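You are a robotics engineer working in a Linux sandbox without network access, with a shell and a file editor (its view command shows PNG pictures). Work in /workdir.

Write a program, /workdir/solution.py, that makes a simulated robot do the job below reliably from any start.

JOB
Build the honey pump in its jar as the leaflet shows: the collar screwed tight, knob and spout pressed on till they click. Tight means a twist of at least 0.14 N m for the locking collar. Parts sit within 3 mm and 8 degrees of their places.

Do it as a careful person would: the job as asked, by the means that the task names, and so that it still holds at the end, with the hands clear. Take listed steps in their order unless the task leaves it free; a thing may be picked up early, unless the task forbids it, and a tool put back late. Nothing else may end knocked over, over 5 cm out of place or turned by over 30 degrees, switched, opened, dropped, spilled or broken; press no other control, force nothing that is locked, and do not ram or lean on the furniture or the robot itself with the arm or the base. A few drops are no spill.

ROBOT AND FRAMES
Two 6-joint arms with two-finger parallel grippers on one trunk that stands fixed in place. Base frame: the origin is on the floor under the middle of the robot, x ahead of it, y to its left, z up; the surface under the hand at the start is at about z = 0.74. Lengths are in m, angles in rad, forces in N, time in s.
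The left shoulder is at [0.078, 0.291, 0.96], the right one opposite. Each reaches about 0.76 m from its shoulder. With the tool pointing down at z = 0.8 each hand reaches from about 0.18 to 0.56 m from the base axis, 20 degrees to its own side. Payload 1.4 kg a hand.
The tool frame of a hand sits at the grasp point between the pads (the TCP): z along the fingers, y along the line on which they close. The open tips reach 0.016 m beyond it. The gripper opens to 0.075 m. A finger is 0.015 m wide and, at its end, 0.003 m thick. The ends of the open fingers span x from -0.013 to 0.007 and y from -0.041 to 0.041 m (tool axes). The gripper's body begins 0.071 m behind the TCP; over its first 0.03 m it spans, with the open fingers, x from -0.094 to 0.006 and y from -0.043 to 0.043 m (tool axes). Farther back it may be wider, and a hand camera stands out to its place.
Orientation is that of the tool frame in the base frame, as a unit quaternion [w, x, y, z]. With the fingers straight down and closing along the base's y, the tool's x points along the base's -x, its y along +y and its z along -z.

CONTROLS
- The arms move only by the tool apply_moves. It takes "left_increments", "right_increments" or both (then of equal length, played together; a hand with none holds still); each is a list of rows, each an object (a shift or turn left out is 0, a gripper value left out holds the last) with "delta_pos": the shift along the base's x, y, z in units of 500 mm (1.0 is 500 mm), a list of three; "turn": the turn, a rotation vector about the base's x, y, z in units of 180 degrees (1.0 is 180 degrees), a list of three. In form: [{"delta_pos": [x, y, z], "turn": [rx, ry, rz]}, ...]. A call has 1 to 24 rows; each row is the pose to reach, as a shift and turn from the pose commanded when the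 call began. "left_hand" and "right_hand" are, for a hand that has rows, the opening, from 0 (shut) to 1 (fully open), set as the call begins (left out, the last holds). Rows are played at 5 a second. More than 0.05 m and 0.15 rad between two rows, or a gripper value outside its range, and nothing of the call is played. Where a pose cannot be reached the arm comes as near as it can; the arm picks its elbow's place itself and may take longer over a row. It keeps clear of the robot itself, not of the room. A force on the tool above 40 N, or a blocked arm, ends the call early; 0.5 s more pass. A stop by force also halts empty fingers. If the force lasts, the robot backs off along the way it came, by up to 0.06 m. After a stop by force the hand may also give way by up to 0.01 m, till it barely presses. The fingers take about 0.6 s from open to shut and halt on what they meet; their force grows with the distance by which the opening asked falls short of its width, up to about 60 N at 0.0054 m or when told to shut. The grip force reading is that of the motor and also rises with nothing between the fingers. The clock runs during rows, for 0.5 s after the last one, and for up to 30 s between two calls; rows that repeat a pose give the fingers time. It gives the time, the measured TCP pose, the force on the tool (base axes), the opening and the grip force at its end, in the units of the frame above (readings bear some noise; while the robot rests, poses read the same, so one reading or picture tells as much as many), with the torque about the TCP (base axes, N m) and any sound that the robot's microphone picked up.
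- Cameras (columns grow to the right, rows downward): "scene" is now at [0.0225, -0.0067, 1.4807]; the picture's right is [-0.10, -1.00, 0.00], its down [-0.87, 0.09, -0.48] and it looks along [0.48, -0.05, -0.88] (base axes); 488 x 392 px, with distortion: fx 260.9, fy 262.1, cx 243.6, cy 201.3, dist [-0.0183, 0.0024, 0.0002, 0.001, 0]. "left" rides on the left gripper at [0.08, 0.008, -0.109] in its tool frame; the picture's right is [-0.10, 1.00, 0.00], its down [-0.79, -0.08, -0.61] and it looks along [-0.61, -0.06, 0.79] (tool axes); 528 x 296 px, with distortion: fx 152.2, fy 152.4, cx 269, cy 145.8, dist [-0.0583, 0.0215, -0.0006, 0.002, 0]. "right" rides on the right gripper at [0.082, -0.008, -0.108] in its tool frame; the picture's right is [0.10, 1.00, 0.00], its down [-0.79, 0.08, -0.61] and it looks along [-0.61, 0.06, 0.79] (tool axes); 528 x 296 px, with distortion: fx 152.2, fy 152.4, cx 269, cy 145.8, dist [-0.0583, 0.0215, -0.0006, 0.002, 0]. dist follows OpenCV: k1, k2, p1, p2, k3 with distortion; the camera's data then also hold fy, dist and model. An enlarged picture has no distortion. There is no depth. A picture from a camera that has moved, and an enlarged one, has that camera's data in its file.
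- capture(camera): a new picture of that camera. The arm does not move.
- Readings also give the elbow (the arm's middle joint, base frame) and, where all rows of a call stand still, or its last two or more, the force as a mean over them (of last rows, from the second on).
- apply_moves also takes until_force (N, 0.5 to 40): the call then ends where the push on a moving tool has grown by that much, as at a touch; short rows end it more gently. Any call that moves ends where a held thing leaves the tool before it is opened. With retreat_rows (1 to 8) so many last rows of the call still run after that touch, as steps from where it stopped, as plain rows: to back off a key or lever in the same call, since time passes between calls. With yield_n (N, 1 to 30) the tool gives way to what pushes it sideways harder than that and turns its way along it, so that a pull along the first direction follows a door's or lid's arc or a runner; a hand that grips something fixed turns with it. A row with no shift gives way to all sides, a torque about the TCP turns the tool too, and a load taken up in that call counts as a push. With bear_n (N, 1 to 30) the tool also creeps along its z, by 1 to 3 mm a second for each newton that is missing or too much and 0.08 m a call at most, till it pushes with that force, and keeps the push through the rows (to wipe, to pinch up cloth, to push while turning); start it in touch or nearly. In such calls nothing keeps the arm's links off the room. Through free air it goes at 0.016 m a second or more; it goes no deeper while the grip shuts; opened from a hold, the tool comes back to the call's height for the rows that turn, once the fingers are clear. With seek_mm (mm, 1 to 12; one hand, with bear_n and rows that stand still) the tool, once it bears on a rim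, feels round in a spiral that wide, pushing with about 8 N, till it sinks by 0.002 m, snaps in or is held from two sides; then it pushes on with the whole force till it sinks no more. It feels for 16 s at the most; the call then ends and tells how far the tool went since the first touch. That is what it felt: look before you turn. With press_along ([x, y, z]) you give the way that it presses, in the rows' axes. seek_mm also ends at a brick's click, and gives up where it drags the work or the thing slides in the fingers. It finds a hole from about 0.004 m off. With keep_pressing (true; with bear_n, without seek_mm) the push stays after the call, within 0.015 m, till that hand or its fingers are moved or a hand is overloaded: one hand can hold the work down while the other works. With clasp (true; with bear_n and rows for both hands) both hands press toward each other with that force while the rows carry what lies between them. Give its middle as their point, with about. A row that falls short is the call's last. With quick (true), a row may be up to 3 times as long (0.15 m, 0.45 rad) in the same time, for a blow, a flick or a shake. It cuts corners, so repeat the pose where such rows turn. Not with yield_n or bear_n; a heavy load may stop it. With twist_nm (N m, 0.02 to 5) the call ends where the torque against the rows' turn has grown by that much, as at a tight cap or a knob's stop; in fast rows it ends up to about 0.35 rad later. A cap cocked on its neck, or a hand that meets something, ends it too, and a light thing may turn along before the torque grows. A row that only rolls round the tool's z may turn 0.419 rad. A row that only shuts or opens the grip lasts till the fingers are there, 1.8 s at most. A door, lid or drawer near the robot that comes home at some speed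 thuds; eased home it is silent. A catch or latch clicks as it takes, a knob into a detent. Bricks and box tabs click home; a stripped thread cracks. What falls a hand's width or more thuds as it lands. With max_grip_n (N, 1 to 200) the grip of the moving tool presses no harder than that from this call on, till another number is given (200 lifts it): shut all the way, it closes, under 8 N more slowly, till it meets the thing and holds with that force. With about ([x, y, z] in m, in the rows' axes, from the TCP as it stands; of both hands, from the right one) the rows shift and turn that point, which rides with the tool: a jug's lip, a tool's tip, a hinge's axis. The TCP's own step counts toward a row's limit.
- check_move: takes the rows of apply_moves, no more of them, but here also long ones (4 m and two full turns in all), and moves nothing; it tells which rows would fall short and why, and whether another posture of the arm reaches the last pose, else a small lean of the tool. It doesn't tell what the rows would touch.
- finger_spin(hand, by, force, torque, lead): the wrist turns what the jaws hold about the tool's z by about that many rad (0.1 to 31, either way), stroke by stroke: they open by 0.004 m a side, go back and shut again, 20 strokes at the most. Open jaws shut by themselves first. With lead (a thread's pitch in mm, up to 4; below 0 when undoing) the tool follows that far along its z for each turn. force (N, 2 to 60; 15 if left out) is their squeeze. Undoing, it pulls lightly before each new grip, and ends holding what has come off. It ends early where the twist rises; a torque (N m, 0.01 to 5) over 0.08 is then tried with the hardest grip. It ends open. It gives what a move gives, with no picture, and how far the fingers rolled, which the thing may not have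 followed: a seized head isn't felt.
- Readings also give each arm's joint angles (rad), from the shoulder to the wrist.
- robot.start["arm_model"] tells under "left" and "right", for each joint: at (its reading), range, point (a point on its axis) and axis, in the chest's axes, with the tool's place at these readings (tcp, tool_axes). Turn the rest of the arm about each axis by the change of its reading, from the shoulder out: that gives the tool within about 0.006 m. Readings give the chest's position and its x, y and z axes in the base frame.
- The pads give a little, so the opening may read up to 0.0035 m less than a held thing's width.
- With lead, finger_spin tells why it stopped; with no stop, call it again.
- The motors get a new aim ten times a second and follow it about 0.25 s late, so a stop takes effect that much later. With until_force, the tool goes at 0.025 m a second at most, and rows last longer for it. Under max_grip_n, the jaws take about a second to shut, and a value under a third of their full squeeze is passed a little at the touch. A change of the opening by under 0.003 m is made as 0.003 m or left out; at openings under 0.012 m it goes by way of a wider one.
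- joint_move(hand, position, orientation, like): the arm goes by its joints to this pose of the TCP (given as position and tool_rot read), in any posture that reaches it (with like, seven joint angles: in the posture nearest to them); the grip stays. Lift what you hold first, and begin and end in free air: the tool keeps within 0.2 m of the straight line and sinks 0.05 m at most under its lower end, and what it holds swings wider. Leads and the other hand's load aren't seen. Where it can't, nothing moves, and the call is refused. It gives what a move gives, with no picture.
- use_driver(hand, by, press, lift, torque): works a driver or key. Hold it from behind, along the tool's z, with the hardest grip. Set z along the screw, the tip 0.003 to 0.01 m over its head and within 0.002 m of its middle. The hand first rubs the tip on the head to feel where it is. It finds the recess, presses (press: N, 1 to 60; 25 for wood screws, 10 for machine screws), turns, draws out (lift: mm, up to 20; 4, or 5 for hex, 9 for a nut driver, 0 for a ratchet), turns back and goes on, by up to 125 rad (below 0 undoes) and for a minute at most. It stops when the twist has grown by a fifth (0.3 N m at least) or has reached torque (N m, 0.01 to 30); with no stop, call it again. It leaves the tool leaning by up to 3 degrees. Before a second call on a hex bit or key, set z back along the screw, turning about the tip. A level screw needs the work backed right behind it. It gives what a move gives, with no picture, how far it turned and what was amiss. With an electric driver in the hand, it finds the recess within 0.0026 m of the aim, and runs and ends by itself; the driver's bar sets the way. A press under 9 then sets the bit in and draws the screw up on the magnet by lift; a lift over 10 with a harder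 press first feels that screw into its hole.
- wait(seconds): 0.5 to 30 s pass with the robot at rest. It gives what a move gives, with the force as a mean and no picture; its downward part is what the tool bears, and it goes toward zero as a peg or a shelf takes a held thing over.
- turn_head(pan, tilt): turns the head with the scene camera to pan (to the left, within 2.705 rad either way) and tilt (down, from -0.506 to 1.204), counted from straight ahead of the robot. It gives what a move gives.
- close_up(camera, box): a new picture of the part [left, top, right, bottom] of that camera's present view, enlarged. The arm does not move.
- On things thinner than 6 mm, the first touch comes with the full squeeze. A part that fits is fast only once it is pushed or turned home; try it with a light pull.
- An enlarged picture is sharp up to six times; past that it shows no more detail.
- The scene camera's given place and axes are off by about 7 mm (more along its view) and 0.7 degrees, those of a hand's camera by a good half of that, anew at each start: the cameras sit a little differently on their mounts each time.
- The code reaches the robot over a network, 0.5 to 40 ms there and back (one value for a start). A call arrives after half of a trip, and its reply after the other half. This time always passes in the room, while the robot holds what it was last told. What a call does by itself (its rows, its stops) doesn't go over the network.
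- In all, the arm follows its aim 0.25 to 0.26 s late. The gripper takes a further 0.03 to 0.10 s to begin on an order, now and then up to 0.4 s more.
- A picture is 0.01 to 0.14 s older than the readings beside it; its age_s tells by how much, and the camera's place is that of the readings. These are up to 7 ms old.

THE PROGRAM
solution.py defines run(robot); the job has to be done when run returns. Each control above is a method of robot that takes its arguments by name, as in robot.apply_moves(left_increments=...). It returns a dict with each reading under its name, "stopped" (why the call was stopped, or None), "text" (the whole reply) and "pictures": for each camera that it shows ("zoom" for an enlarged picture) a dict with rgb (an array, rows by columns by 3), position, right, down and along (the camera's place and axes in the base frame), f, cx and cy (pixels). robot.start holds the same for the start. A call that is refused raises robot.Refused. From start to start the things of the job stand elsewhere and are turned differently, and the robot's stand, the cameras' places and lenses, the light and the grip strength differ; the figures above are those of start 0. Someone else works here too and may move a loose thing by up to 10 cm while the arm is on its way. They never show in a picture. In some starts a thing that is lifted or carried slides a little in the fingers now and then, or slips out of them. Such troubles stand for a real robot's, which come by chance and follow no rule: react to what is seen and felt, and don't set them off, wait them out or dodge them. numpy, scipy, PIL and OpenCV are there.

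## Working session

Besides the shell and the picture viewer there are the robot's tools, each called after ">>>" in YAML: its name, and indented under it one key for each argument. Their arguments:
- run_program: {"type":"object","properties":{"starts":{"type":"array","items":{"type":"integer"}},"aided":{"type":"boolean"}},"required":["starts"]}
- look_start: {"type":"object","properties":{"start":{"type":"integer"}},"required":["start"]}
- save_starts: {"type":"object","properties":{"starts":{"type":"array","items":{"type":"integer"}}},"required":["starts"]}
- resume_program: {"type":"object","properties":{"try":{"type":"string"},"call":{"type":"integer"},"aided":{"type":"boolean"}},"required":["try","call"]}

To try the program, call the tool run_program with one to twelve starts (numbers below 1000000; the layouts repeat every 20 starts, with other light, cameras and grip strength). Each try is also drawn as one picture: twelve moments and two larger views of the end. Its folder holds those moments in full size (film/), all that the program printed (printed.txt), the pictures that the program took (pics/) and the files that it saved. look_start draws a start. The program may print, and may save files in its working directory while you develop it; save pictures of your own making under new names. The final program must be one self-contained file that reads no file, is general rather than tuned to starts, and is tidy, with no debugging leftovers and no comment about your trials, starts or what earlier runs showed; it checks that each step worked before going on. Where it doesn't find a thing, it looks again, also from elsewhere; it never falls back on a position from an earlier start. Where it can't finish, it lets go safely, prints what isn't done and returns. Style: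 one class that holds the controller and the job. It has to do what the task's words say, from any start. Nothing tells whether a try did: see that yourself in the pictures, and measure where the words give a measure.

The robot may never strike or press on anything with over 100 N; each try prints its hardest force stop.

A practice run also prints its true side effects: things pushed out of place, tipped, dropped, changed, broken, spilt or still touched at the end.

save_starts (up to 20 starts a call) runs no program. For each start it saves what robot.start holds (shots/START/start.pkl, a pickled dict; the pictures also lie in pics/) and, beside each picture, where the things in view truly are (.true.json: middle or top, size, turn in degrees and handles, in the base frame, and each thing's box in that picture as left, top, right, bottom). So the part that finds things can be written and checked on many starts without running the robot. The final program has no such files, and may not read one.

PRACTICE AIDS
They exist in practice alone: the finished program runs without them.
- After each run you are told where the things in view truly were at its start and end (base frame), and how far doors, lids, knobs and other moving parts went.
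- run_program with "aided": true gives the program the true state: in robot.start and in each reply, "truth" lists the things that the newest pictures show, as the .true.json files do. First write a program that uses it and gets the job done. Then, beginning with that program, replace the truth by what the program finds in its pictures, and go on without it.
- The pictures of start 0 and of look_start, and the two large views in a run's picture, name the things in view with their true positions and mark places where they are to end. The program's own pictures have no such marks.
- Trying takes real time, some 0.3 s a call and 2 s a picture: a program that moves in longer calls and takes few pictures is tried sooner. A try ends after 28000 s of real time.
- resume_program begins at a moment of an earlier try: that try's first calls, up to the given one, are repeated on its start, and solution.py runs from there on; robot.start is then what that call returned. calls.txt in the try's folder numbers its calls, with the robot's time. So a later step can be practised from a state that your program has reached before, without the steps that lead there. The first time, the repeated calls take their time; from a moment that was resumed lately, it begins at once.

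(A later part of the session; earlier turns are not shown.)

```bash
cd /workdir; export OMP_NUM_THREADS=1 OPENBLAS_NUM_THREADS=1; rm /tmp/dummy*.txt; (python3 dev/dummy.py 16 17 4 1 > /tmp/o1 2>&1 & python3 dev/dummy.py 2 14 12 9 > /tmp/o2 2>&1; wait); cat /tmp/o1 /tmp/o2; dev/dsum 16 17 4 1 2 14 12 9
```

```text
The pump is built.
16 real 51 sim 594 mem 198
Trouble: no grip was found with which the lid goes in.
Trouble: 'too many troubles'.
Trouble: 'too many troubles'.
Trouble: 'too many troubles'.
Trouble: 'too many troubles'.
Trouble: 'too many troubles'.
Trouble: 'too many troubles'.
Trouble: 'too many troubles'.
Not done: fit the lid, fit the collar, tighten the collar, fit the ring, fit the knob, fit the spout
17 real 180 sim 1685 mem 198
The pump is built.
4 real 36 sim 615 mem 198
The pump is built.
1 real 47 sim 669 mem 198
The pump is built.
2 real 49 sim 634 mem 168
Trouble: no grip was found with which the lid goes in.
Trouble: 'too many troubles'.
Trouble: 'too many troubles'.
Trouble: 'too many troubles'.
Trouble: 'too many troubles'.
Trouble: 'too many troubles'.
Trouble: 'too many troubles'.
Trouble: 'too many troubles'.
Not done: fit the lid, fit the collar, tighten the collar, fit the ring, fit the knob, fit the spout
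14 real 186 sim 1763 mem 195
The pump is built.
12 real 39 sim 681 mem 196
The pump is built.
9 real 23 sim 555 mem 196
== 16 [301] DONE install_spout t=0
[9] plan body left [7.43 0.61] w 31.6 tilt 45 head -43 at [98.2 265.9 0. ] [-0. -0. -102.6] 4s
[23] set_down True [4. 176. -1.] [0. -0. -40.] 
[76] plan spring right [7.86 5.47] w 22.0 tilt 46 head -7 SKEW14 at [125.8 103.3 -3.2] [0.98 0.19 0. ] 20s
[112] plan lid right [15.43 1.03] w 9.5 tilt 7 head 72 at [40. -201.3 0. ] [-0. 0. 162.2] 1s
[125] set_down True [20. -216. -1.] [0. -0. 0.] 
[126] plan lid right [11.66 0.72] w 48.8 tilt 23 head 0 at [20. -216. -1.] [0. -0. 0.] 1s
[138] set_down True [48. -188. -1.] [0. -0. -60.] 
[139] plan lid right [6.49 3.57] w 9.5 tilt 60 head 30 at [48. -188. -1.] [0. -0. -60.] 1s
[254] plan ring right [4.34 1.49] w 23.6 tilt 24 head -46 at [-126.6 -282.4 -2.2] [0.42 -0.91 -0. ] 1s
 press lever 54 most push 33 [0.38 0.66 1.15 0.94 0.06 -0.14]
[286] plan spout right [12.35 6.91] w 25.0 tilt 3 head 120 at [-192.9 -226.2 -1.6] [-42.8 69.2 -95.9] 9s
 press lever 137 most push 24 [-0.02 0.86 1.28 1.04 1.18 -1.62]
== 17 [732] FAILED install_lid t=0
[101] plan lid left [inf inf] w 9.5 tilt 82 head 137 at [65.2 -205.5 0. ] [-0. -0. -133.] 0s
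[101] plan_drag ('right', 'tilt 50 head 1', array([-35., -20., 0.])) 2s
[117] plan lid left [inf inf] w 9.5 tilt 82 head 137 at [30.6 -225.5 0. ] [-0. -0. -133.] 0s
[117] plan_drag ('right', 'tilt 46 head -5', array([-28., 28., 0.])) 2s
[133] plan lid left [inf inf] w 9.5 tilt 82 head 137 at [2.3 -197.2 0. ] [-0. -0. -133.] 0s
[133] plan_drag ('right', 'tilt 36 head -9', array([-21., 77., 0.])) 2s
[149] plan lid left [inf inf] w 9.5 tilt 82 head 137 at [-18.4 -119.9 0. ] [-0. -0. -133.] 0s
[149] plan_drag ('right', 'tilt 36 head 10', array([-39., 10., 0.])) 2s
[165] plan lid left [inf inf] w 9.5 tilt 82 head 137 at [-57. -109.6 0. ] [-0. -0. -133.] 0s
[165] plan_drag ('right', 'tilt 29 head 2', array([-28., 28., 0.])) 3s
[171] TROUBLE install_lid RuntimeError('no grip was found with which the lid goes in') bring < install
[181] plan lid left [inf inf] w 9.5 tilt 82 head 137 at [-85.3 -81.3 0. ] [-0. -0. -133.] 0s
[181] plan_drag ('right', 'tilt 26 head 13', array([-20., 35., 0.])) 4s
[197] plan lid left [inf inf] w 9.5 tilt 82 head 137 at [-105.3 -46.6 0. ] [-0. -0. -133.] 0s
[197] plan_drag ('right', 'tilt 25 head 22', array([20., -35., 0.])) 3s
[213] plan lid left [inf inf] w 9.5 tilt 82 head 137 at [-85.3 -81.3 0. ] [-0. -0. -133.] 0s
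[213] plan_drag ('right', 'tilt 26 head 12', array([-20., 35., 0.])) 3s
[229] plan lid left [inf inf] w 9.5 tilt 82 head 137 at [-105.3 -46.6 0. ] [-0. -0. -133.] 0s
[229] plan_drag ('right', 'tilt 25 head 20', array([20., -35., 0.])) 3s
[245] plan lid left [inf inf] w 9.5 tilt 82 head 137 at [-85.3 -81.3 0. ] [-0. -0. -133.] 0s
[245] plan_drag ('right', 'tilt 26 head 12', array([-20., 35., 0.])) 5s
[261] plan lid left [inf inf] w 9.5 tilt 82 head 137 at [-105.3 -46.6 0. ] [-0. -0. -133.] 0s
[261] plan_drag ('right', 'tilt 25 head 21', array([20., -35., 0.])) 4s
[277] plan lid left [inf inf] w 9.5 tilt 82 head 137 at [-85.3 -81.3 0. ] [-0. -0. -133.] 1s
[277] plan_drag ('right', 'tilt 26 head 12', array([-20., 35., 0.])) 5s
[293] plan lid left [inf inf] w 9.5 tilt 82 head 137 at [-105.3 -46.6 0. ] [-0. -0. -133.] 1s
[293] plan_drag ('right', 'tilt 25 head 21', array([20., -35., 0.])) 5s
[309] plan lid left [inf inf] w 9.5 tilt 82 head 137 at [-85.3 -81.3 0. ] [-0. -0. -133.] 0s
[309] plan_drag ('right', 'tilt 26 head 12', array([-20., 35., 0.])) 5s
[325] plan lid left [inf inf] w 9.5 tilt 82 head 137 at [-105.3 -46.6 0. ] [-0. -0. -133.] 0s
[325] plan_drag ('right', 'tilt 25 head 23', array([20., -35., 0.])) 4s
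[341] plan lid left [inf inf] w 9.5 tilt 82 head 137 at [-85.3 -81.3 0. ] [-0. -0. -133.] 0s
[341] plan_drag ('right', 'tilt 26 head 12', array([-20., 35., 0.])) 5s
[357] plan lid left [inf inf] w 9.5 tilt 82 head 137 at [-105.3 -46.6 0. ] [-0. -0. -133.] 1s
[357] plan_drag ('right', 'tilt 25 head 21', array([20., -35., 0.])) 4s
[373] plan lid left [inf inf] w 9.5 tilt 82 head 137 at [-85.3 -81.3 0. ] [-0. -0. -133.] 1s
[373] plan_drag ('right', 'tilt 26 head 12', array([-20., 35., 0.])) 5s
[389] plan lid left [inf inf] w 9.5 tilt 82 head 137 at [-105.3 -46.6 0. ] [-0. -0. -133.] 1s
[389] plan_drag ('right', 'tilt 25 head 20', array([20., -35., 0.])) 4s
[405] plan lid left [inf inf] w 9.5 tilt 82 head 137 at [-85.3 -81.3 0. ] [-0. -0. -133.] 0s
[405] plan_drag ('right', 'tilt 26 head 12', array([-20., 35., 0.])) 5s
[421] plan lid left [inf inf] w 9.5 tilt 82 head 137 at [-105.3 -46.6 0. ] [-0. -0. -133.] 0s
[421] plan_drag ('right', 'tilt 25 head 21', array([20., -35., 0.])) 4s
[437] plan lid left [inf inf] w 9.5 tilt 82 head 137 at [-85.3 -81.3 0. ] [-0. -0. -133.] 0s
[437] plan_drag ('right', 'tilt 26 head 12', array([-20., 35., 0.])) 5s
[453] plan lid left [inf inf] w 9.5 tilt 82 head 137 at [-105.3 -46.6 0. ] [-0. -0. -133.] 0s
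[453] plan_drag ('right', 'tilt 25 head 21', array([20., -35., 0.])) 4s
[469] plan lid left [inf inf] w 9.5 tilt 82 head 137 at [-85.3 -81.3 0. ] [-0. -0. -133.] 0s
[469] plan_drag ('right', 'tilt 26 head 12', array([-20., 35., 0.])) 3s
[485] plan lid left [inf inf] w 9.5 tilt 82 head 137 at [-105.3 -46.6 0. ] [-0. -0. -133.] 0s
[485] plan_drag ('right', 'tilt 25 head 22', array([20., -35., 0.])) 3s
[501] plan lid left [inf inf] w 9.5 tilt 82 head 137 at [-85.3 -81.3 0. ] [-0. -0. -133.] 0s
[501] plan_drag ('right', 'tilt 26 head 12', array([-20., 35., 0.])) 3s
[517] plan lid left [inf inf] w 9.5 tilt 82 head 137 at [-105.3 -46.6 0. ] [-0. -0. -133.] 0s
[517] plan_drag ('right', 'tilt 25 head 20', array([20., -35., 0.])) 3s
[533] plan lid left [inf inf] w 9.5 tilt 82 head 137 at [-85.3 -81.3 0. ] [-0. -0. -133.] 0s
[533] plan_drag ('right', 'tilt 26 head 12', array([-20., 35., 0.])) 4s
[549] plan lid left [inf inf] w 9.5 tilt 82 head 137 at [-105.3 -46.6 0. ] [-0. -0. -133.] 0s
[549] plan_drag ('right', 'tilt 25 head 21', array([20., -35., 0.])) 3s
[565] plan lid left [inf inf] w 9.5 tilt 82 head 137 at [-85.3 -81.3 0. ] [-0. -0. -133.] 0s
[565] plan_drag ('right', 'tilt 26 head 12', array([-20., 35., 0.])) 4s
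[581] plan lid left [inf inf] w 9.5 tilt 82 head 137 at [-105.3 -46.6 0. ] [-0. -0. -133.] 0s
[581] plan_drag ('right', 'tilt 25 head 21', array([20., -35., 0.])) 3s
[597] plan lid left [inf inf] w 9.5 tilt 82 head 137 at [-85.3 -81.3 0. ] [-0. -0. -133.] 0s
[597] plan_drag ('right', 'tilt 26 head 12', array([-20., 35., 0.])) 4s
[613] plan lid left [inf inf] w 9.5 tilt 82 head 137 at [-105.3 -46.6 0. ] [-0. -0. -133.] 0s
[613] plan_drag ('right', 'tilt 25 head 21', array([20., -35., 0.])) 3s
[629] plan lid left [inf inf] w 9.5 tilt 82 head 137 at [-85.3 -81.3 0. ] [-0. -0. -133.] 0s
[629] plan_drag ('right', 'tilt 26 head 13', array([-20., 35., 0.])) 4s
[645] plan lid left [inf inf] w 9.5 tilt 82 head 137 at [-105.3 -46.6 0. ] [-0. -0. -133.] 0s
[645] plan_drag ('right', 'tilt 25 head 21', array([20., -35., 0.])) 3s
[661] plan lid left [inf inf] w 9.5 tilt 82 head 137 at [-85.3 -81.3 0. ] [-0. -0. -133.] 0s
[661] plan_drag ('right', 'tilt 26 head 11', array([-20., 35., 0.])) 4s
[677] plan lid left [inf inf] w 9.5 tilt 82 head 137 at [-105.3 -46.6 0. ] [-0. -0. -133.] 0s
[677] plan_drag ('right', 'tilt 25 head 21', array([20., -35., 0.])) 3s
[693] plan lid left [inf inf] w 9.5 tilt 82 head 137 at [-85.3 -81.3 0. ] [-0. -0. -133.] 0s
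[693] plan_drag ('right', 'tilt 26 head 13', array([-20., 35., 0.])) 3s
[709] plan lid left [inf inf] w 9.5 tilt 82 head 137 at [-105.3 -46.6 0. ] [-0. -0. -133.] 0s
[709] plan_drag ('right', 'tilt 25 head 20', array([20., -35., 0.])) 3s
[725] plan lid left [inf inf] w 9.5 tilt 82 head 137 at [-85.3 -81.3 0. ] [-0. -0. -133.] 0s
[725] plan_drag ('right', 'tilt 26 head 13', array([-20., 35., 0.])) 3s
== 4 [306] DONE install_spout t=0
[9] plan body left [16.44 1.75] w 24.5 tilt 47 head 23 at [136.9 224.5 5.2] [-105.5 -36.1 -105.5] 4s
[22] set_down True [-176.6 -92.8 18.2] [116.4 -20.5 116.4] 
[25] plan body right [8.73 1.21] w 31.6 tilt 14 head 160 at [-176.6 -92.8 18.2] [116.4 -20.5 116.4] 3s
[38] set_down True [-112. -32. -1.] [-0. -0. -120.] 
[131] plan lid right [10.52 1.63] w 48.8 tilt 52 head -0 at [35.2 -175.4 0. ] [0. 0. -0.1] 1s
[132] route right 0.022 True 0.1s [-0.43 0.46 1.86 0.35 0.64 0.41] [-0.03 0.54 2.14 -0.47 0.02 -0.02] [30. 6.]
[144] set_down True [64. 224. -1.] [0. -0. 40.] 
 press lever 54 most push 33 [0.38 0.66 1.15 0.94 0.06 -0.14]
[291] plan spout right [6.34 1.17] w 25.0 tilt 45 head -59 at [-39.2 -202.5 15.6] [-102.2 -28.2 21.6] 9s
 press lever 167 most push 17 [-0.08 0.98 1.28 1.01 1.05 1.42]
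== 1 [334] DONE install_spout t=0
[7] plan body left [7.25 0.54] w 31.6 tilt 61 head -19 at [105.3 168.5 0. ] [-0. 0. 161.4] 3s
[19] set_down True [-112. 72. -1.] [0. -0. 100.] 
[28] route right 0.022 True 0.6s [0.41 0.43 1.9 0.11 0.87 -0.74] [0.61 0.58 1.4 0.3 -0.73 0.53] [23. 24.]
[115] plan lid right [22.78 1.26] w 48.8 tilt 54 head 3 at [-18. -227.2 0. ] [-0. -0. -177.2] 0s
[128] set_down True [64. 224. -1.] [-0. -0. -140.] 
[128] route right 0.022 True 1.1s [0.64 1. 1.29 -0.11 0.05 -0.03] [-0.81 0.06 1.55 1.38 0. -0.01] [12. 30.]
[131] plan lid left [16.18 1.29] w 48.8 tilt 39 head 40 at [64. 224. -1.] [-0. -0. -140.] 0s
[144] set_down True [60. 176. -1.] [0. 0. 120.] 
[145] plan lid left [10.22 0.97] w 9.5 tilt 45 head 30 at [60. 176. -1.] [0. 0. 120.] 0s
[157] set_down True [64. 224. -1.] [0. -0. 40.] 
[289] plan knob right [4.15 1.2 ] w 38.0 tilt 24 head 63 at [-174.9 44.6 -0.6] [-0.5 0.04 0.87] 0s
 press lever 85 most push 32 [0.43 0.84 0.88 0.89 0.05 -0.08]
[306] plan spout right [12.45 0.7 ] w 25.0 tilt 0 head -161 at [-174.8 -164.8 15.6] [-89.8 64. -49. ] 8s
[318] set_down True [-149.9 -135.2 11.1] [-55.1 69.2 -99.7] 
[319] plan spout right [6.28 1.11] w 25.0 tilt 11 head -156 at [-149.9 -135.2 11.1] [-55.1 69.2 -99.7] 9s
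 press lever 140 most push 24 [0.08 1.02 0.99 0.93 1.18 -1.36]
== 2 [304] DONE install_spout t=0
[61] plan spring left [5.59 1.53] w 22.0 tilt 38 head -3 at [116. 195. -3.] [1. -0.02 0. ] 1s
[95] plan lid right [17.55 1.24] w 9.5 tilt 45 head -26 at [73.9 -213.3 0. ] [0. 0. 63.8] 0s
[107] set_down True [-124. -132. -1.] [0. -0. 80.] 
[108] plan lid left [10.38 4.14] w 9.5 tilt 75 head -10 at [-124. -132. -1.] [0. -0. 80.] 1s
[110] route left 0.022 True 2.9s [0.81 0.06 1.55 1.38 -0. 0.01] [-1.06 0.88 2.07 -1. 0.85 -0.31] [30. 6.]
[128] plan collar left [inf inf] w 42.3 tilt 180 head 155 at [140.8 -21.5 -14. ] [-0. 0. 1.] 6s
[128] plan_drag ('right', 'tilt 56 head 38', array([-0., -120., 0.])) 1s
[242] plan ring right [4.08 2.05] w 23.6 tilt 45 head -0 at [-40.8 -232.1 11. ] [0. 0. -1.] 1s
[258] plan knob left [5.08 1.76] w 38.0 tilt 27 head -64 at [-172.6 17.1 -3.6] [-0.62 -0.07 0.78] 0s
 press lever 111 most push 32 [-0.44 0.76 1.05 0.69 -0.21 0.28]
[274] plan spout left [12.84 1.08] w 25.0 tilt 37 head 18 at [-96.6 -47.6 15.6] [-89.3 65. -49.8] 9s
[286] set_down True [-157.6 -144.7 11.1] [-44.9 82.6 -115. ] 
[289] plan spout right [6.27 1.19] w 25.0 tilt 11 head -176 at [-157.6 -144.7 11.1] [-44.9 82.6 -115. ] 9s
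 press lever 154 most push 29 [0.27 0.99 1.09 0.48 1.1 -0.94]
== 14 [684] FAILED install_lid t=0
[92] plan lid left [inf inf] w 9.5 tilt 82 head 166 at [76.5 -175.3 0. ] [-0. -0. -103.8] 1s
[92] plan_drag ('right', 'tilt 43 head 20', array([-77., 21., 0.])) 3s
[107] plan lid right [26.4 0.92] w 48.8 tilt 24 head 76 at [-0.8 -154.6 0. ] [-0. -0. -103.8] 1s
[107] plan_drag ('right', 'tilt 41 head 32', array([28., -28., 0.])) 3s
[122] plan lid left [29.21 3.57] w 9.5 tilt 53 head -14 at [27.5 -182.9 0. ] [-0. -0. -103.8] 1s
[122] plan_drag ('right', 'tilt 42 head 20', array([-0., -40., 0.])) 3s
[137] plan lid left [inf inf] w 9.5 tilt 82 head 166 at [27.5 -222.9 0. ] [-0. -0. -103.8] 1s
[137] plan_drag ('right', 'tilt 40 head 10', array([-10., 39., 0.])) 3s
[152] plan lid right [27.89 2.32] w 48.8 tilt 16 head 76 at [17.1 -184.2 0. ] [-0. -0. -103.8] 1s
[152] plan_drag ('right', 'tilt 40 head 18', array([10., -39., 0.])) 3s
[158] TROUBLE install_lid RuntimeError('no grip was found with which the lid goes in') bring < install
[167] plan lid right [26.41 0.65] w 9.5 tilt 30 head -14 at [27.5 -222.9 0. ] [-0. -0. -103.8] 1s
[167] plan_drag ('right', 'tilt 40 head 11', array([-10., 39., 0.])) 3s
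[182] plan lid right [27.84 2.32] w 48.8 tilt 16 head 76 at [17.1 -184.2 0. ] [-0. -0. -103.8] 1s
[182] plan_drag ('right', 'tilt 40 head 18', array([10., -39., 0.])) 3s
[197] plan lid left [inf inf] w 9.5 tilt 82 head 166 at [27.5 -222.9 0. ] [-0. -0. -103.8] 1s
[197] plan_drag ('right', 'tilt 40 head 10', array([-10., 39., 0.])) 3s
[212] plan lid right [27.82 2.32] w 48.8 tilt 16 head 76 at [17.1 -184.2 0. ] [-0. -0. -103.8] 1s
[212] plan_drag ('right', 'tilt 40 head 18', array([10., -39., 0.])) 4s
[227] plan lid left [inf inf] w 9.5 tilt 82 head 166 at [27.5 -222.9 0. ] [-0. -0. -103.8] 1s
[227] plan_drag ('right', 'tilt 40 head 10', array([-10., 39., 0.])) 4s
[242] plan lid right [29.1 2.32] w 48.8 tilt 16 head 76 at [17.1 -184.2 0. ] [-0. -0. -103.8] 1s
[242] plan_drag ('right', 'tilt 40 head 17', array([10., -39., 0.])) 4s
[257] plan lid right [49.75 0.99] w 9.5 tilt 15 head -14 at [27.5 -222.9 0. ] [-0. -0. -103.8] 1s
[257] plan_drag ('right', 'tilt 40 head 10', array([-10., 39., 0.])) 4s
[272] plan lid right [27.86 2.32] w 48.8 tilt 16 head 76 at [17.1 -184.2 0. ] [-0. -0. -103.8] 1s
[272] plan_drag ('right', 'tilt 40 head 18', array([10., -39., 0.])) 4s
[287] plan lid left [inf inf] w 9.5 tilt 82 head 166 at [27.5 -222.9 0. ] [-0. -0. -103.8] 1s
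[287] plan_drag ('right', 'tilt 40 head 11', array([-10., 39., 0.])) 4s
[302] plan lid right [27.87 2.32] w 48.8 tilt 16 head 76 at [17.1 -184.2 0. ] [-0. -0. -103.8] 1s
[302] plan_drag ('right', 'tilt 40 head 18', array([10., -39., 0.])) 4s
[317] plan lid left [inf inf] w 9.5 tilt 82 head 166 at [27.5 -222.9 0. ] [-0. -0. -103.8] 1s
[317] plan_drag ('right', 'tilt 40 head 11', array([-10., 39., 0.])) 4s
[332] plan lid right [26.42 0.66] w 9.5 tilt 30 head -14 at [17.1 -184.2 0. ] [-0. -0. -103.8] 1s
[332] plan_drag ('right', 'tilt 40 head 18', array([10., -39., 0.])) 4s
[347] plan lid left [inf inf] w 9.5 tilt 82 head 166 at [27.5 -222.9 0. ] [-0. -0. -103.8] 1s
[347] plan_drag ('right', 'tilt 40 head 10', array([-10., 39., 0.])) 4s
[362] plan lid right [27.96 2.32] w 48.8 tilt 16 head 76 at [17.1 -184.2 0. ] [-0. -0. -103.8] 1s
[362] plan_drag ('right', 'tilt 40 head 18', array([10., -39., 0.])) 4s
[377] plan lid left [inf inf] w 9.5 tilt 82 head 166 at [27.5 -222.9 0. ] [-0. -0. -103.8] 1s
[377] plan_drag ('right', 'tilt 40 head 10', array([-10., 39., 0.])) 4s
[392] plan lid right [26.34 0.68] w 9.5 tilt 30 head -14 at [17.1 -184.2 0. ] [-0. -0. -103.8] 1s
[392] plan_drag ('right', 'tilt 40 head 19', array([10., -39., 0.])) 4s
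[407] plan lid left [inf inf] w 9.5 tilt 82 head 166 at [27.5 -222.9 0. ] [-0. -0. -103.8] 1s
[407] plan_drag ('right', 'tilt 40 head 11', array([-10., 39., 0.])) 4s
[422] plan lid right [27.95 2.32] w 48.8 tilt 16 head 76 at [17.1 -184.2 0. ] [-0. -0. -103.8] 1s
[422] plan_drag ('right', 'tilt 40 head 17', array([10., -39., 0.])) 3s
[437] plan lid left [inf inf] w 9.5 tilt 82 head 166 at [27.5 -222.9 0. ] [-0. -0. -103.8] 1s
[437] plan_drag ('right', 'tilt 40 head 10', array([-10., 39., 0.])) 3s
[452] plan lid right [27.94 2.32] w 48.8 tilt 16 head 76 at [17.1 -184.2 0. ] [-0. -0. -103.8] 1s
[452] plan_drag ('right', 'tilt 40 head 18', array([10., -39., 0.])) 3s
[467] plan lid left [inf inf] w 9.5 tilt 82 head 166 at [27.5 -222.9 0. ] [-0. -0. -103.8] 1s
[467] plan_drag ('right', 'tilt 40 head 10', array([-10., 39., 0.])) 3s
[482] plan lid right [29.07 2.32] w 48.8 tilt 16 head 76 at [17.1 -184.2 0. ] [-0. -0. -103.8] 1s
[482] plan_drag ('right', 'tilt 40 head 19', array([10., -39., 0.])) 3s
[497] plan lid left [inf inf] w 9.5 tilt 82 head 166 at [27.5 -222.9 0. ] [-0. -0. -103.8] 1s
[497] plan_drag ('right', 'tilt 40 head 10', array([-10., 39., 0.])) 3s
[512] plan lid right [27.84 2.32] w 48.8 tilt 16 head 76 at [17.1 -184.2 0. ] [-0. -0. -103.8] 1s
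[512] plan_drag ('right', 'tilt 40 head 19', array([10., -39., 0.])) 4s
[527] plan lid left [inf inf] w 9.5 tilt 82 head 166 at [27.5 -222.9 0. ] [-0. -0. -103.8] 1s
[527] plan_drag ('right', 'tilt 40 head 10', array([-10., 39., 0.])) 3s
[542] plan lid right [27.9 2.32] w 48.8 tilt 16 head 76 at [17.1 -184.2 0. ] [-0. -0. -103.8] 1s
[542] plan_drag ('right', 'tilt 40 head 19', array([10., -39., 0.])) 3s
[557] plan lid left [inf inf] w 9.5 tilt 82 head 166 at [27.5 -222.9 0. ] [-0. -0. -103.8] 1s
[557] plan_drag ('right', 'tilt 40 head 10', array([-10., 39., 0.])) 3s
[572] plan lid right [27.92 2.32] w 48.8 tilt 16 head 76 at [17.1 -184.2 0. ] [-0. -0. -103.8] 1s
[572] plan_drag ('right', 'tilt 40 head 18', array([10., -39., 0.])) 3s
[587] plan lid right [33.77 0.99] w 9.5 tilt 15 head -14 at [27.5 -222.9 0. ] [-0. -0. -103.8] 1s
[587] plan_drag ('right', 'tilt 40 head 10', array([-10., 39., 0.])) 3s
[602] plan lid right [29.17 2.32] w 48.8 tilt 16 head 76 at [17.1 -184.2 0. ] [-0. -0. -103.8] 1s
[602] plan_drag ('right', 'tilt 40 head 18', array([10., -39., 0.])) 3s
[617] plan lid right [34.94 0.99] w 9.5 tilt 15 head -14 at [27.5 -222.9 0. ] [-0. -0. -103.8] 1s
[617] plan_drag ('right', 'tilt 40 head 10', array([-10., 39., 0.])) 3s
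[632] plan lid right [27.89 2.32] w 48.8 tilt 16 head 76 at [17.1 -184.2 0. ] [-0. -0. -103.8] 1s
[632] plan_drag ('right', 'tilt 40 head 18', array([10., -39., 0.])) 3s
[647] plan lid left [inf inf] w 9.5 tilt 82 head 166 at [27.5 -222.9 0. ] [-0. -0. -103.8] 1s
[647] plan_drag ('right', 'tilt 40 head 10', array([-10., 39., 0.])) 3s
[662] plan lid right [27.87 2.32] w 48.8 tilt 16 head 76 at [17.1 -184.2 0. ] [-0. -0. -103.8] 1s
[662] plan_drag ('right', 'tilt 40 head 18', array([10., -39., 0.])) 3s
[677] plan lid left [inf inf] w 9.5 tilt 82 head 166 at [27.5 -222.9 0. ] [-0. -0. -103.8] 1s
[677] plan_drag ('right', 'tilt 40 head 10', array([-10., 39., 0.])) 3s
== 12 [336] DONE install_spout t=0
[9] plan body left [7.03 0.56] w 31.6 tilt 60 head 16 at [99.8 242.2 0. ] [-0. 0. 151.5] 4s
[21] set_down True [76. 136. -1.] [0. -0. 60.] 
[113] plan lid right [10.36 0.67] w 48.8 tilt 16 head 3 at [70. -165.3 0. ] [-0. 0. -177.1] 1s
[120] route right 0.022 True 0.8s [0.2 0.88 1.17 0.8 -0.04 0.14] [0.19 0.56 1.71 0.76 0.27 -1.19] [18. 23.]
[126] set_down True [-60. -144. -1.] [-0. -0. -100.] 
[127] plan lid right [9.8 7.61] w 9.5 tilt 60 head -10 at [-60. -144. -1.] [-0. -0. -100.] 1s
[127] plan_drag ('right', 'tilt 19 head -1', array([40., -0., 0.])) 3s
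[143] plan lid right [9.28 7.6 ] w 9.5 tilt 60 head -10 at [-20. -144. -1.] [-0. -0. -100.] 1s
[143] plan_drag ('right', 'tilt 24 head 2', array([35., -20., 0.])) 3s
[159] plan lid right [10.37 0.76] w 9.5 tilt 23 head -10 at [14.6 -164. -1. ] [-0. -0. -100.] 1s
[171] set_down True [-84. -140. -1.] [-0. -0. -100.] 
[172] plan lid right [5.29 3.04] w 9.5 tilt 60 head -10 at [-84. -140. -1.] [-0. -0. -100.] 0s
 press lever 83 most push 33 [0.53 0.73 1.06 0.83 0.13 -0.22]
[321] plan spout right [7.58 2.09] w 25.0 tilt 27 head 68 at [-216.4 -191.4 2.2] [-47.8 -131.1 98.4] 9s
 press lever 201 most push 20 [0.18 0.72 2.01 -0.88 1.11 -0.27]
== 9 [278] DONE install_spout t=0
[100] plan lid right [9.8 0.97] w 9.5 tilt 38 head -53 at [49.1 -195.3 0. ] [-0. -0. -142.8] 1s
[112] set_down True [60. -200. -1.] [0. -0. -60.] 
[245] plan knob right [5.51 2.21] w 38.0 tilt 37 head 40 SKEW0 at [129.9 -47.7 -13.4] [0.1 -0.13 0.99] 0s
 press lever 90 most push 33 [0.42 0.49 1.44 0.77 -0.52 0.83]
[262] plan spout right [11.79 6.53] w 25.0 tilt 60 head 33 at [-179. -226.4 4.3] [-57.7 -106.8 81.8] 8s
 press lever 151 most push 21 [-0.14 0.93 1.21 1.15 0.78 1.37]
```

```bash
cd /workdir; wc -l src/*.py; cat src/j_plan.py
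```

```text
   103 src/a_head.py
    93 src/b_shapes.py
    77 src/c_parts.py
   310 src/d_vision.py
   216 src/d_wfind.py
   186 src/e_arm.py
    97 src/f_grips.py
   217 src/g_control.py
   114 src/h_look.py
   101 src/i_survey.py
   177 src/j_plan.py
   174 src/k_handle.py
   195 src/l_job.py
  2060 total

    # ---- planning

    def hold_costs(self, arm, frames, grips, things, lift=LIFT, spare=SPARE, approach=APPROACH):
        """What it costs an arm to be at a part in each of these poses by each grip; infinite where it can't."""
        if frames.ndim > 2 and len(frames) > 1 and frames.size * len(grips.tools) > 16 * 100000:
            return np.concatenate([self.hold_costs(arm, half, grips, things, lift, spare, approach)
                                   for half in np.array_split(frames, 2)])
        tools = frames[..., None, :, :] @ grips.tools
        costs = np.where(tools[..., 2, 2] < 0.2, 0.0, np.inf)
        openings = np.broadcast_to(grips.widths + spare, costs.shape)

        def reach(tools, _):
            return 25 * (leeway(motor_angles(arm, tools)) - 0.04)

        def room(tools, openings):
            gap = hand_room(tools, openings, things) / MM
            return np.maximum(gap - 0.5, (gap + 2.5) / 25)

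        def shut_room(tools, openings):
            return 3 * finger_room(tools, openings - spare - 1 * MM, things) / MM + 3

        def elbow_room(tools, _):
            return limb_room(true_links(arm, motor_angles(arm, tools)), things) / MM - 3

        def comfort(tools, _):
            postures = motor_angles(arm, tools) + 0.25 * arm.side * np.eye(6)[0]
            return 1 / (0.01 + postures ** 2 @ (0.5, 0.1, 0, 0, 0.15, 0.1))
        ends = [*dict.fromkeys([(0, 0), (lift, 0), (0, approach)])]
        tests = [*itertools.product((reach, room), [*ends, (lift / 2, 0)]), *itertools.product([elbow_room], ends),
                 (shut_room, (0, 0)), (comfort, (0, 0))]
        for test, (up, back) in tests:
            live = np.isfinite(costs)
            if live.any():
                margin = test(pose(up * Z) @ tools[live] @ pose(-back * Z), openings[live])
                costs[live] += np.where(margin > 0, 1 / (np.abs(margin) + 0.1), np.inf)
        return costs

    def gate_pose(self, gate):
        """The pose of a part as it begins to pass a gate."""
        upright = placed(self.kit.body.chain)[:3, :3] if self.kit.body.done else np.eye(3)
        heading = rot(rotvec(upright) * Z)
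        return pose(carry(placed(gate.host.chain), gate.point) - gate.height * Z, heading)

    def rest_pose(self, part):
        """Where a part comes to rest on its seat."""
        frame = self.gate_pose(part.seat.gates[-1])
        frame[2, 3] = part.seat.height
        return frame

    def seat_costs(self, arm, part, grips):
        """What it costs to put a part on its seat: for each depth to let go at, each turn of it and each grip."""
        gates, depths = part.seat.gates, part.seat.depths
        frames = pose(-np.outer(depths, Z))[:, None] @ self.gate_pose(gates[-1]) @ part.symmetries
        lift = self.gate_pose(gates[0])[2, 3] + HOVER - frames[0, 0, 2, 3]
        costs = self.hold_costs(arm, frames, grips, self.standing(part), lift, RELEASE)
        if part.seat.clicks:
            costs[..., length(carry(grips.tools, 8 * MM * Z)[:, :2]) > 14 * MM] = np.inf
        live = np.isfinite(costs)
        if live.any():
            postures = motor_angles(arm, (frames[:, :, None] @ grips.tools)[live])
            frames = links(postures)
            lever = length((frames[:, 6] - frames[:, 3])[:, :2, 3])
            costs[live] += 0.2 / leeway(postures) + 3 * np.tanh((lever / 0.15) ** 2) * part.seat.clicks
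        return costs + 0.5 * np.arange(len(depths))[:, None, None]

    def free_spots(self, part, ups):
        """Poses in which a part can be set down on the board with one of these sides up, at the roomiest places."""
        flat = lay_flat(part, pose(rotation=swing(ups, Z)) @ pose(-part.shape.middle))
        flat[:, 2, 3] -= headroom(part.shape, pose(0.5 * Z) @ flat)[0] - 0.5
        turns = [spin(Z, steps(0, 0 if part.round and frame[2, 2] > 0.9 else 340, 20) * DEG) @ frame for frame in flat]
        others = [item for item in self.standing(part) if item.name not in ("board", "table", "room", "trunk")]
        room = cv2.distanceTransform(1 - footprint(others, 90), cv2.DIST_L2, 5) * CELL
        places = grid(steps(-90, 90, 1), steps(-90, 90, 1), [0]) * CELL
        appeal = self.chance.normal(0, 1 * MM, len(places)) - 0.03 * length(places - (-0.1, 0, 0))
        offsets = part.beads[:, :3] - part.shape.middle
        core = part.shape.middle + unit(offsets) * np.minimum(length(offsets), 44 * MM)[:, None]
        spots = []
        for turn in np.vstack(turns):
            gaps = cv2.erode(room, footprint([thing("", part.shape, node(turn))], 25)).ravel()
            on_board = ground(places + carry(turn, core).min(0)) + ground(places + carry(turn, core).max(0)) == 0
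            worth = np.where(on_board & (gaps > 11 * MM), np.minimum(gaps, 35 * MM) + appeal, -np.inf)
            for _ in range(6):
                if np.isfinite(worth.max()):
                    spots.append(pose(places[worth.argmax()]) @ turn)
                    worth[length(places - places[worth.argmax()]) < 70 * MM] = -np.inf
        return np.reshape(spots, (-1, 4, 4))

    def detours(self, part, direct):
        """Spots to set a part down at and take it anew; the cost of finishing from each, and by each grip."""
        spots, things = self.free_spots(part, part.rests), self.standing(part)
        holds = np.array([self.hold_costs(arm, spots[:, None] @ part.symmetries, part.grips, things).min(1)
                          for arm in self.arms])
        by_grip, rolling = direct, spots[:, 2, 2] < 0.9
        for _ in range(3):
            by_spot = (holds + by_grip[:, None]).min((0, 2)) + DETOUR * (1 + rolling * part.round)
            by_grip = np.minimum(direct, (holds + by_spot[:, None]).min(1, initial=np.inf) + part.grips.costs)
        return spots, by_spot, by_grip

    def direct_costs(self, part):
        return np.array([self.seat_costs(arm, part, part.grips).min((0, 1)) for arm in self.arms]) + part.grips.costs

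    def plan_strokes(self):
        """The arm, and its grip, that can turn the collar farthest at a stroke; and the collar's turns along it."""
        tools = tool_pose(17 * MM * Z, 0, steps(-40, 50, 5) * DEG) @ pose(np.array([2, 0, -6]) * MM)
        ways = Record(tools=tools, widths=np.full(len(tools), COLLAR_WIDTH))
        turns = spin(Z, steps(360, -360, -5) * DEG)
        frames = pose(np.r_[self.rest_pose(self.kit.collar)[:2, 3], COLLAR_HOME]) @ turns
        costs = np.array([self.hold_costs(arm, frames, ways, self.standing(), 0, RELEASE) for arm in self.arms])
        for count in range(25, 4, -2):
            sums = np.lib.stride_tricks.sliding_window_view(costs, count, axis=1).sum(-1)
            if np.isfinite(sums.min()):
                side, first, k = np.unravel_index(sums.argmin(), sums.shape)
                return self.arms[side], turns[first:first + count] @ tools[k]
        raise RuntimeError("no hand can turn the collar")

    def plan_pick(self, part):
        """The best way to take a loose part.

        In a tight place the hand may come from straight above, and askew: the part then turns to the fingers.
        """
        frames, things = placed(part.chain) @ part.symmetries, self.standing(part)
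        ways, picks = [], []
        for turn, along in [(SKEWS[0], True)] + [(turn, False) for turn in SKEWS]:
            way = Record(skew=pose(8 * MM * Z, rot(turn)) @ pose(-8 * MM * Z), spare=SPARE + 20 * MM * length(turn),
                         along=along)
            askew = Record(tools=part.grips.tools @ way.skew, widths=part.grips.widths)
            costs = np.array([self.hold_costs(arm, frames, askew, things, LIFT, way.spare, APPROACH * along)
                              for arm in self.arms])
            tools, live = frames[:, None] @ askew.tools, np.isfinite(costs).any(0)
            if not along:
                live[live] = fitting(thing("", part.shape, *part.chain), tools[live],
                                     np.broadcast_to(askew.widths + way.spare, live.shape)[live], -Z)
            costs += np.where(live, 0.5 * (not along) + 12 * length(turn), np.inf)
            costs += sum(3 * (angle_between(tools[..., :3, 2], tried) < 20 * DEG) for tried in part.tried)
            ways.append(way)
            picks.append(costs)
            if np.min(picks) < 3:
                break
        direct = self.direct_costs(part)
        costs = picks + direct[:, None]
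        if costs.min() > 1.5 * DETOUR:
            costs = picks + self.detours(part, direct)[2][:, None]
        best = way, side, turn, k = np.unravel_index(costs.argmin(), costs.shape)
        return Record(arm=self.arms[side], grip=part.symmetries[turn] @ part.grips.tools[k], width=part.grips.widths[k],
                      cost=costs[best], risk=np.array(picks)[best], **vars(ways[way]))

    def plan_drag(self, part, limit):
        """The arm, the pose of its shut fingertips on a part, and the shift to where it can be taken; or None."""
        frame, things = placed(part.chain), self.standing(part)
        if part.name not in SQUAT or abs(frame[2, 2]) < 0.95:
            return None
        corners = carry(frame, part.shape.corners)
        heights = corners @ frame[:3, 2] * frame[2, 2]
        top = corners[heights > heights.max() - 0.5 * MM].mean(0)
        shifts = np.multiply.outer((0.04, 0.08, 0.12), hoop(1, 0, count=24)[1:]).reshape(-1, 3)
        ways = pose(np.multiply.outer(steps(0.125, 1, 0.125), shifts)) @ frame
        shifts = shifts[(clearance(pose(3 * MM * Z) @ ways, part.beads, things).min(0) > -1 * MM)
                        & (np.abs(headroom(part.shape, ways[-1]).min(0)) < 3 * MM)]
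        ends = pose(shifts)[:, None] @ frame @ part.symmetries
        picks = np.min([self.hold_costs(arm, ends, part.grips, things) for arm in self.arms], (0, 2, 3))
        best = limit, None
        for arm in self.arms:
            leans = grid(steps(-180, 175, 5), steps(0, 70, 5), steps(-180, 170, 10)) * DEG
            for _ in range(3):
                tips = tool_pose(top, *leans.T) @ pose(np.array([-1, 0, -16]) * MM)
                tips[:, 2, 3] += np.abs(tips[:, 2, :2]) @ (4 * MM, 4 * MM)
                costs = self.hold_costs(arm, np.eye(4), Record(tools=tips, widths=0.0), things, HOVER, 0, 0)
                few = np.argsort(costs)[:150]
                leans = np.repeat(leans[few], 30, 0) + self.chance.normal(0, 2 * DEG, (4500, 3))
            ways = pose(np.multiply.outer((0.3, 0.6, 1), shifts))
            costs = (self.hold_costs(arm, ways, Record(tools=tips[few], widths=0.0), things, HOVER, 0, 0).mean(0)
                     + costs[few] + picks[:, None])
            if costs.min(initial=np.inf) < best[0]:
                shift, k = np.unravel_index(costs.argmin(), costs.shape)
                best = costs.min(), (arm, tips[few[k]], shifts[shift])
        return best[1]
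```

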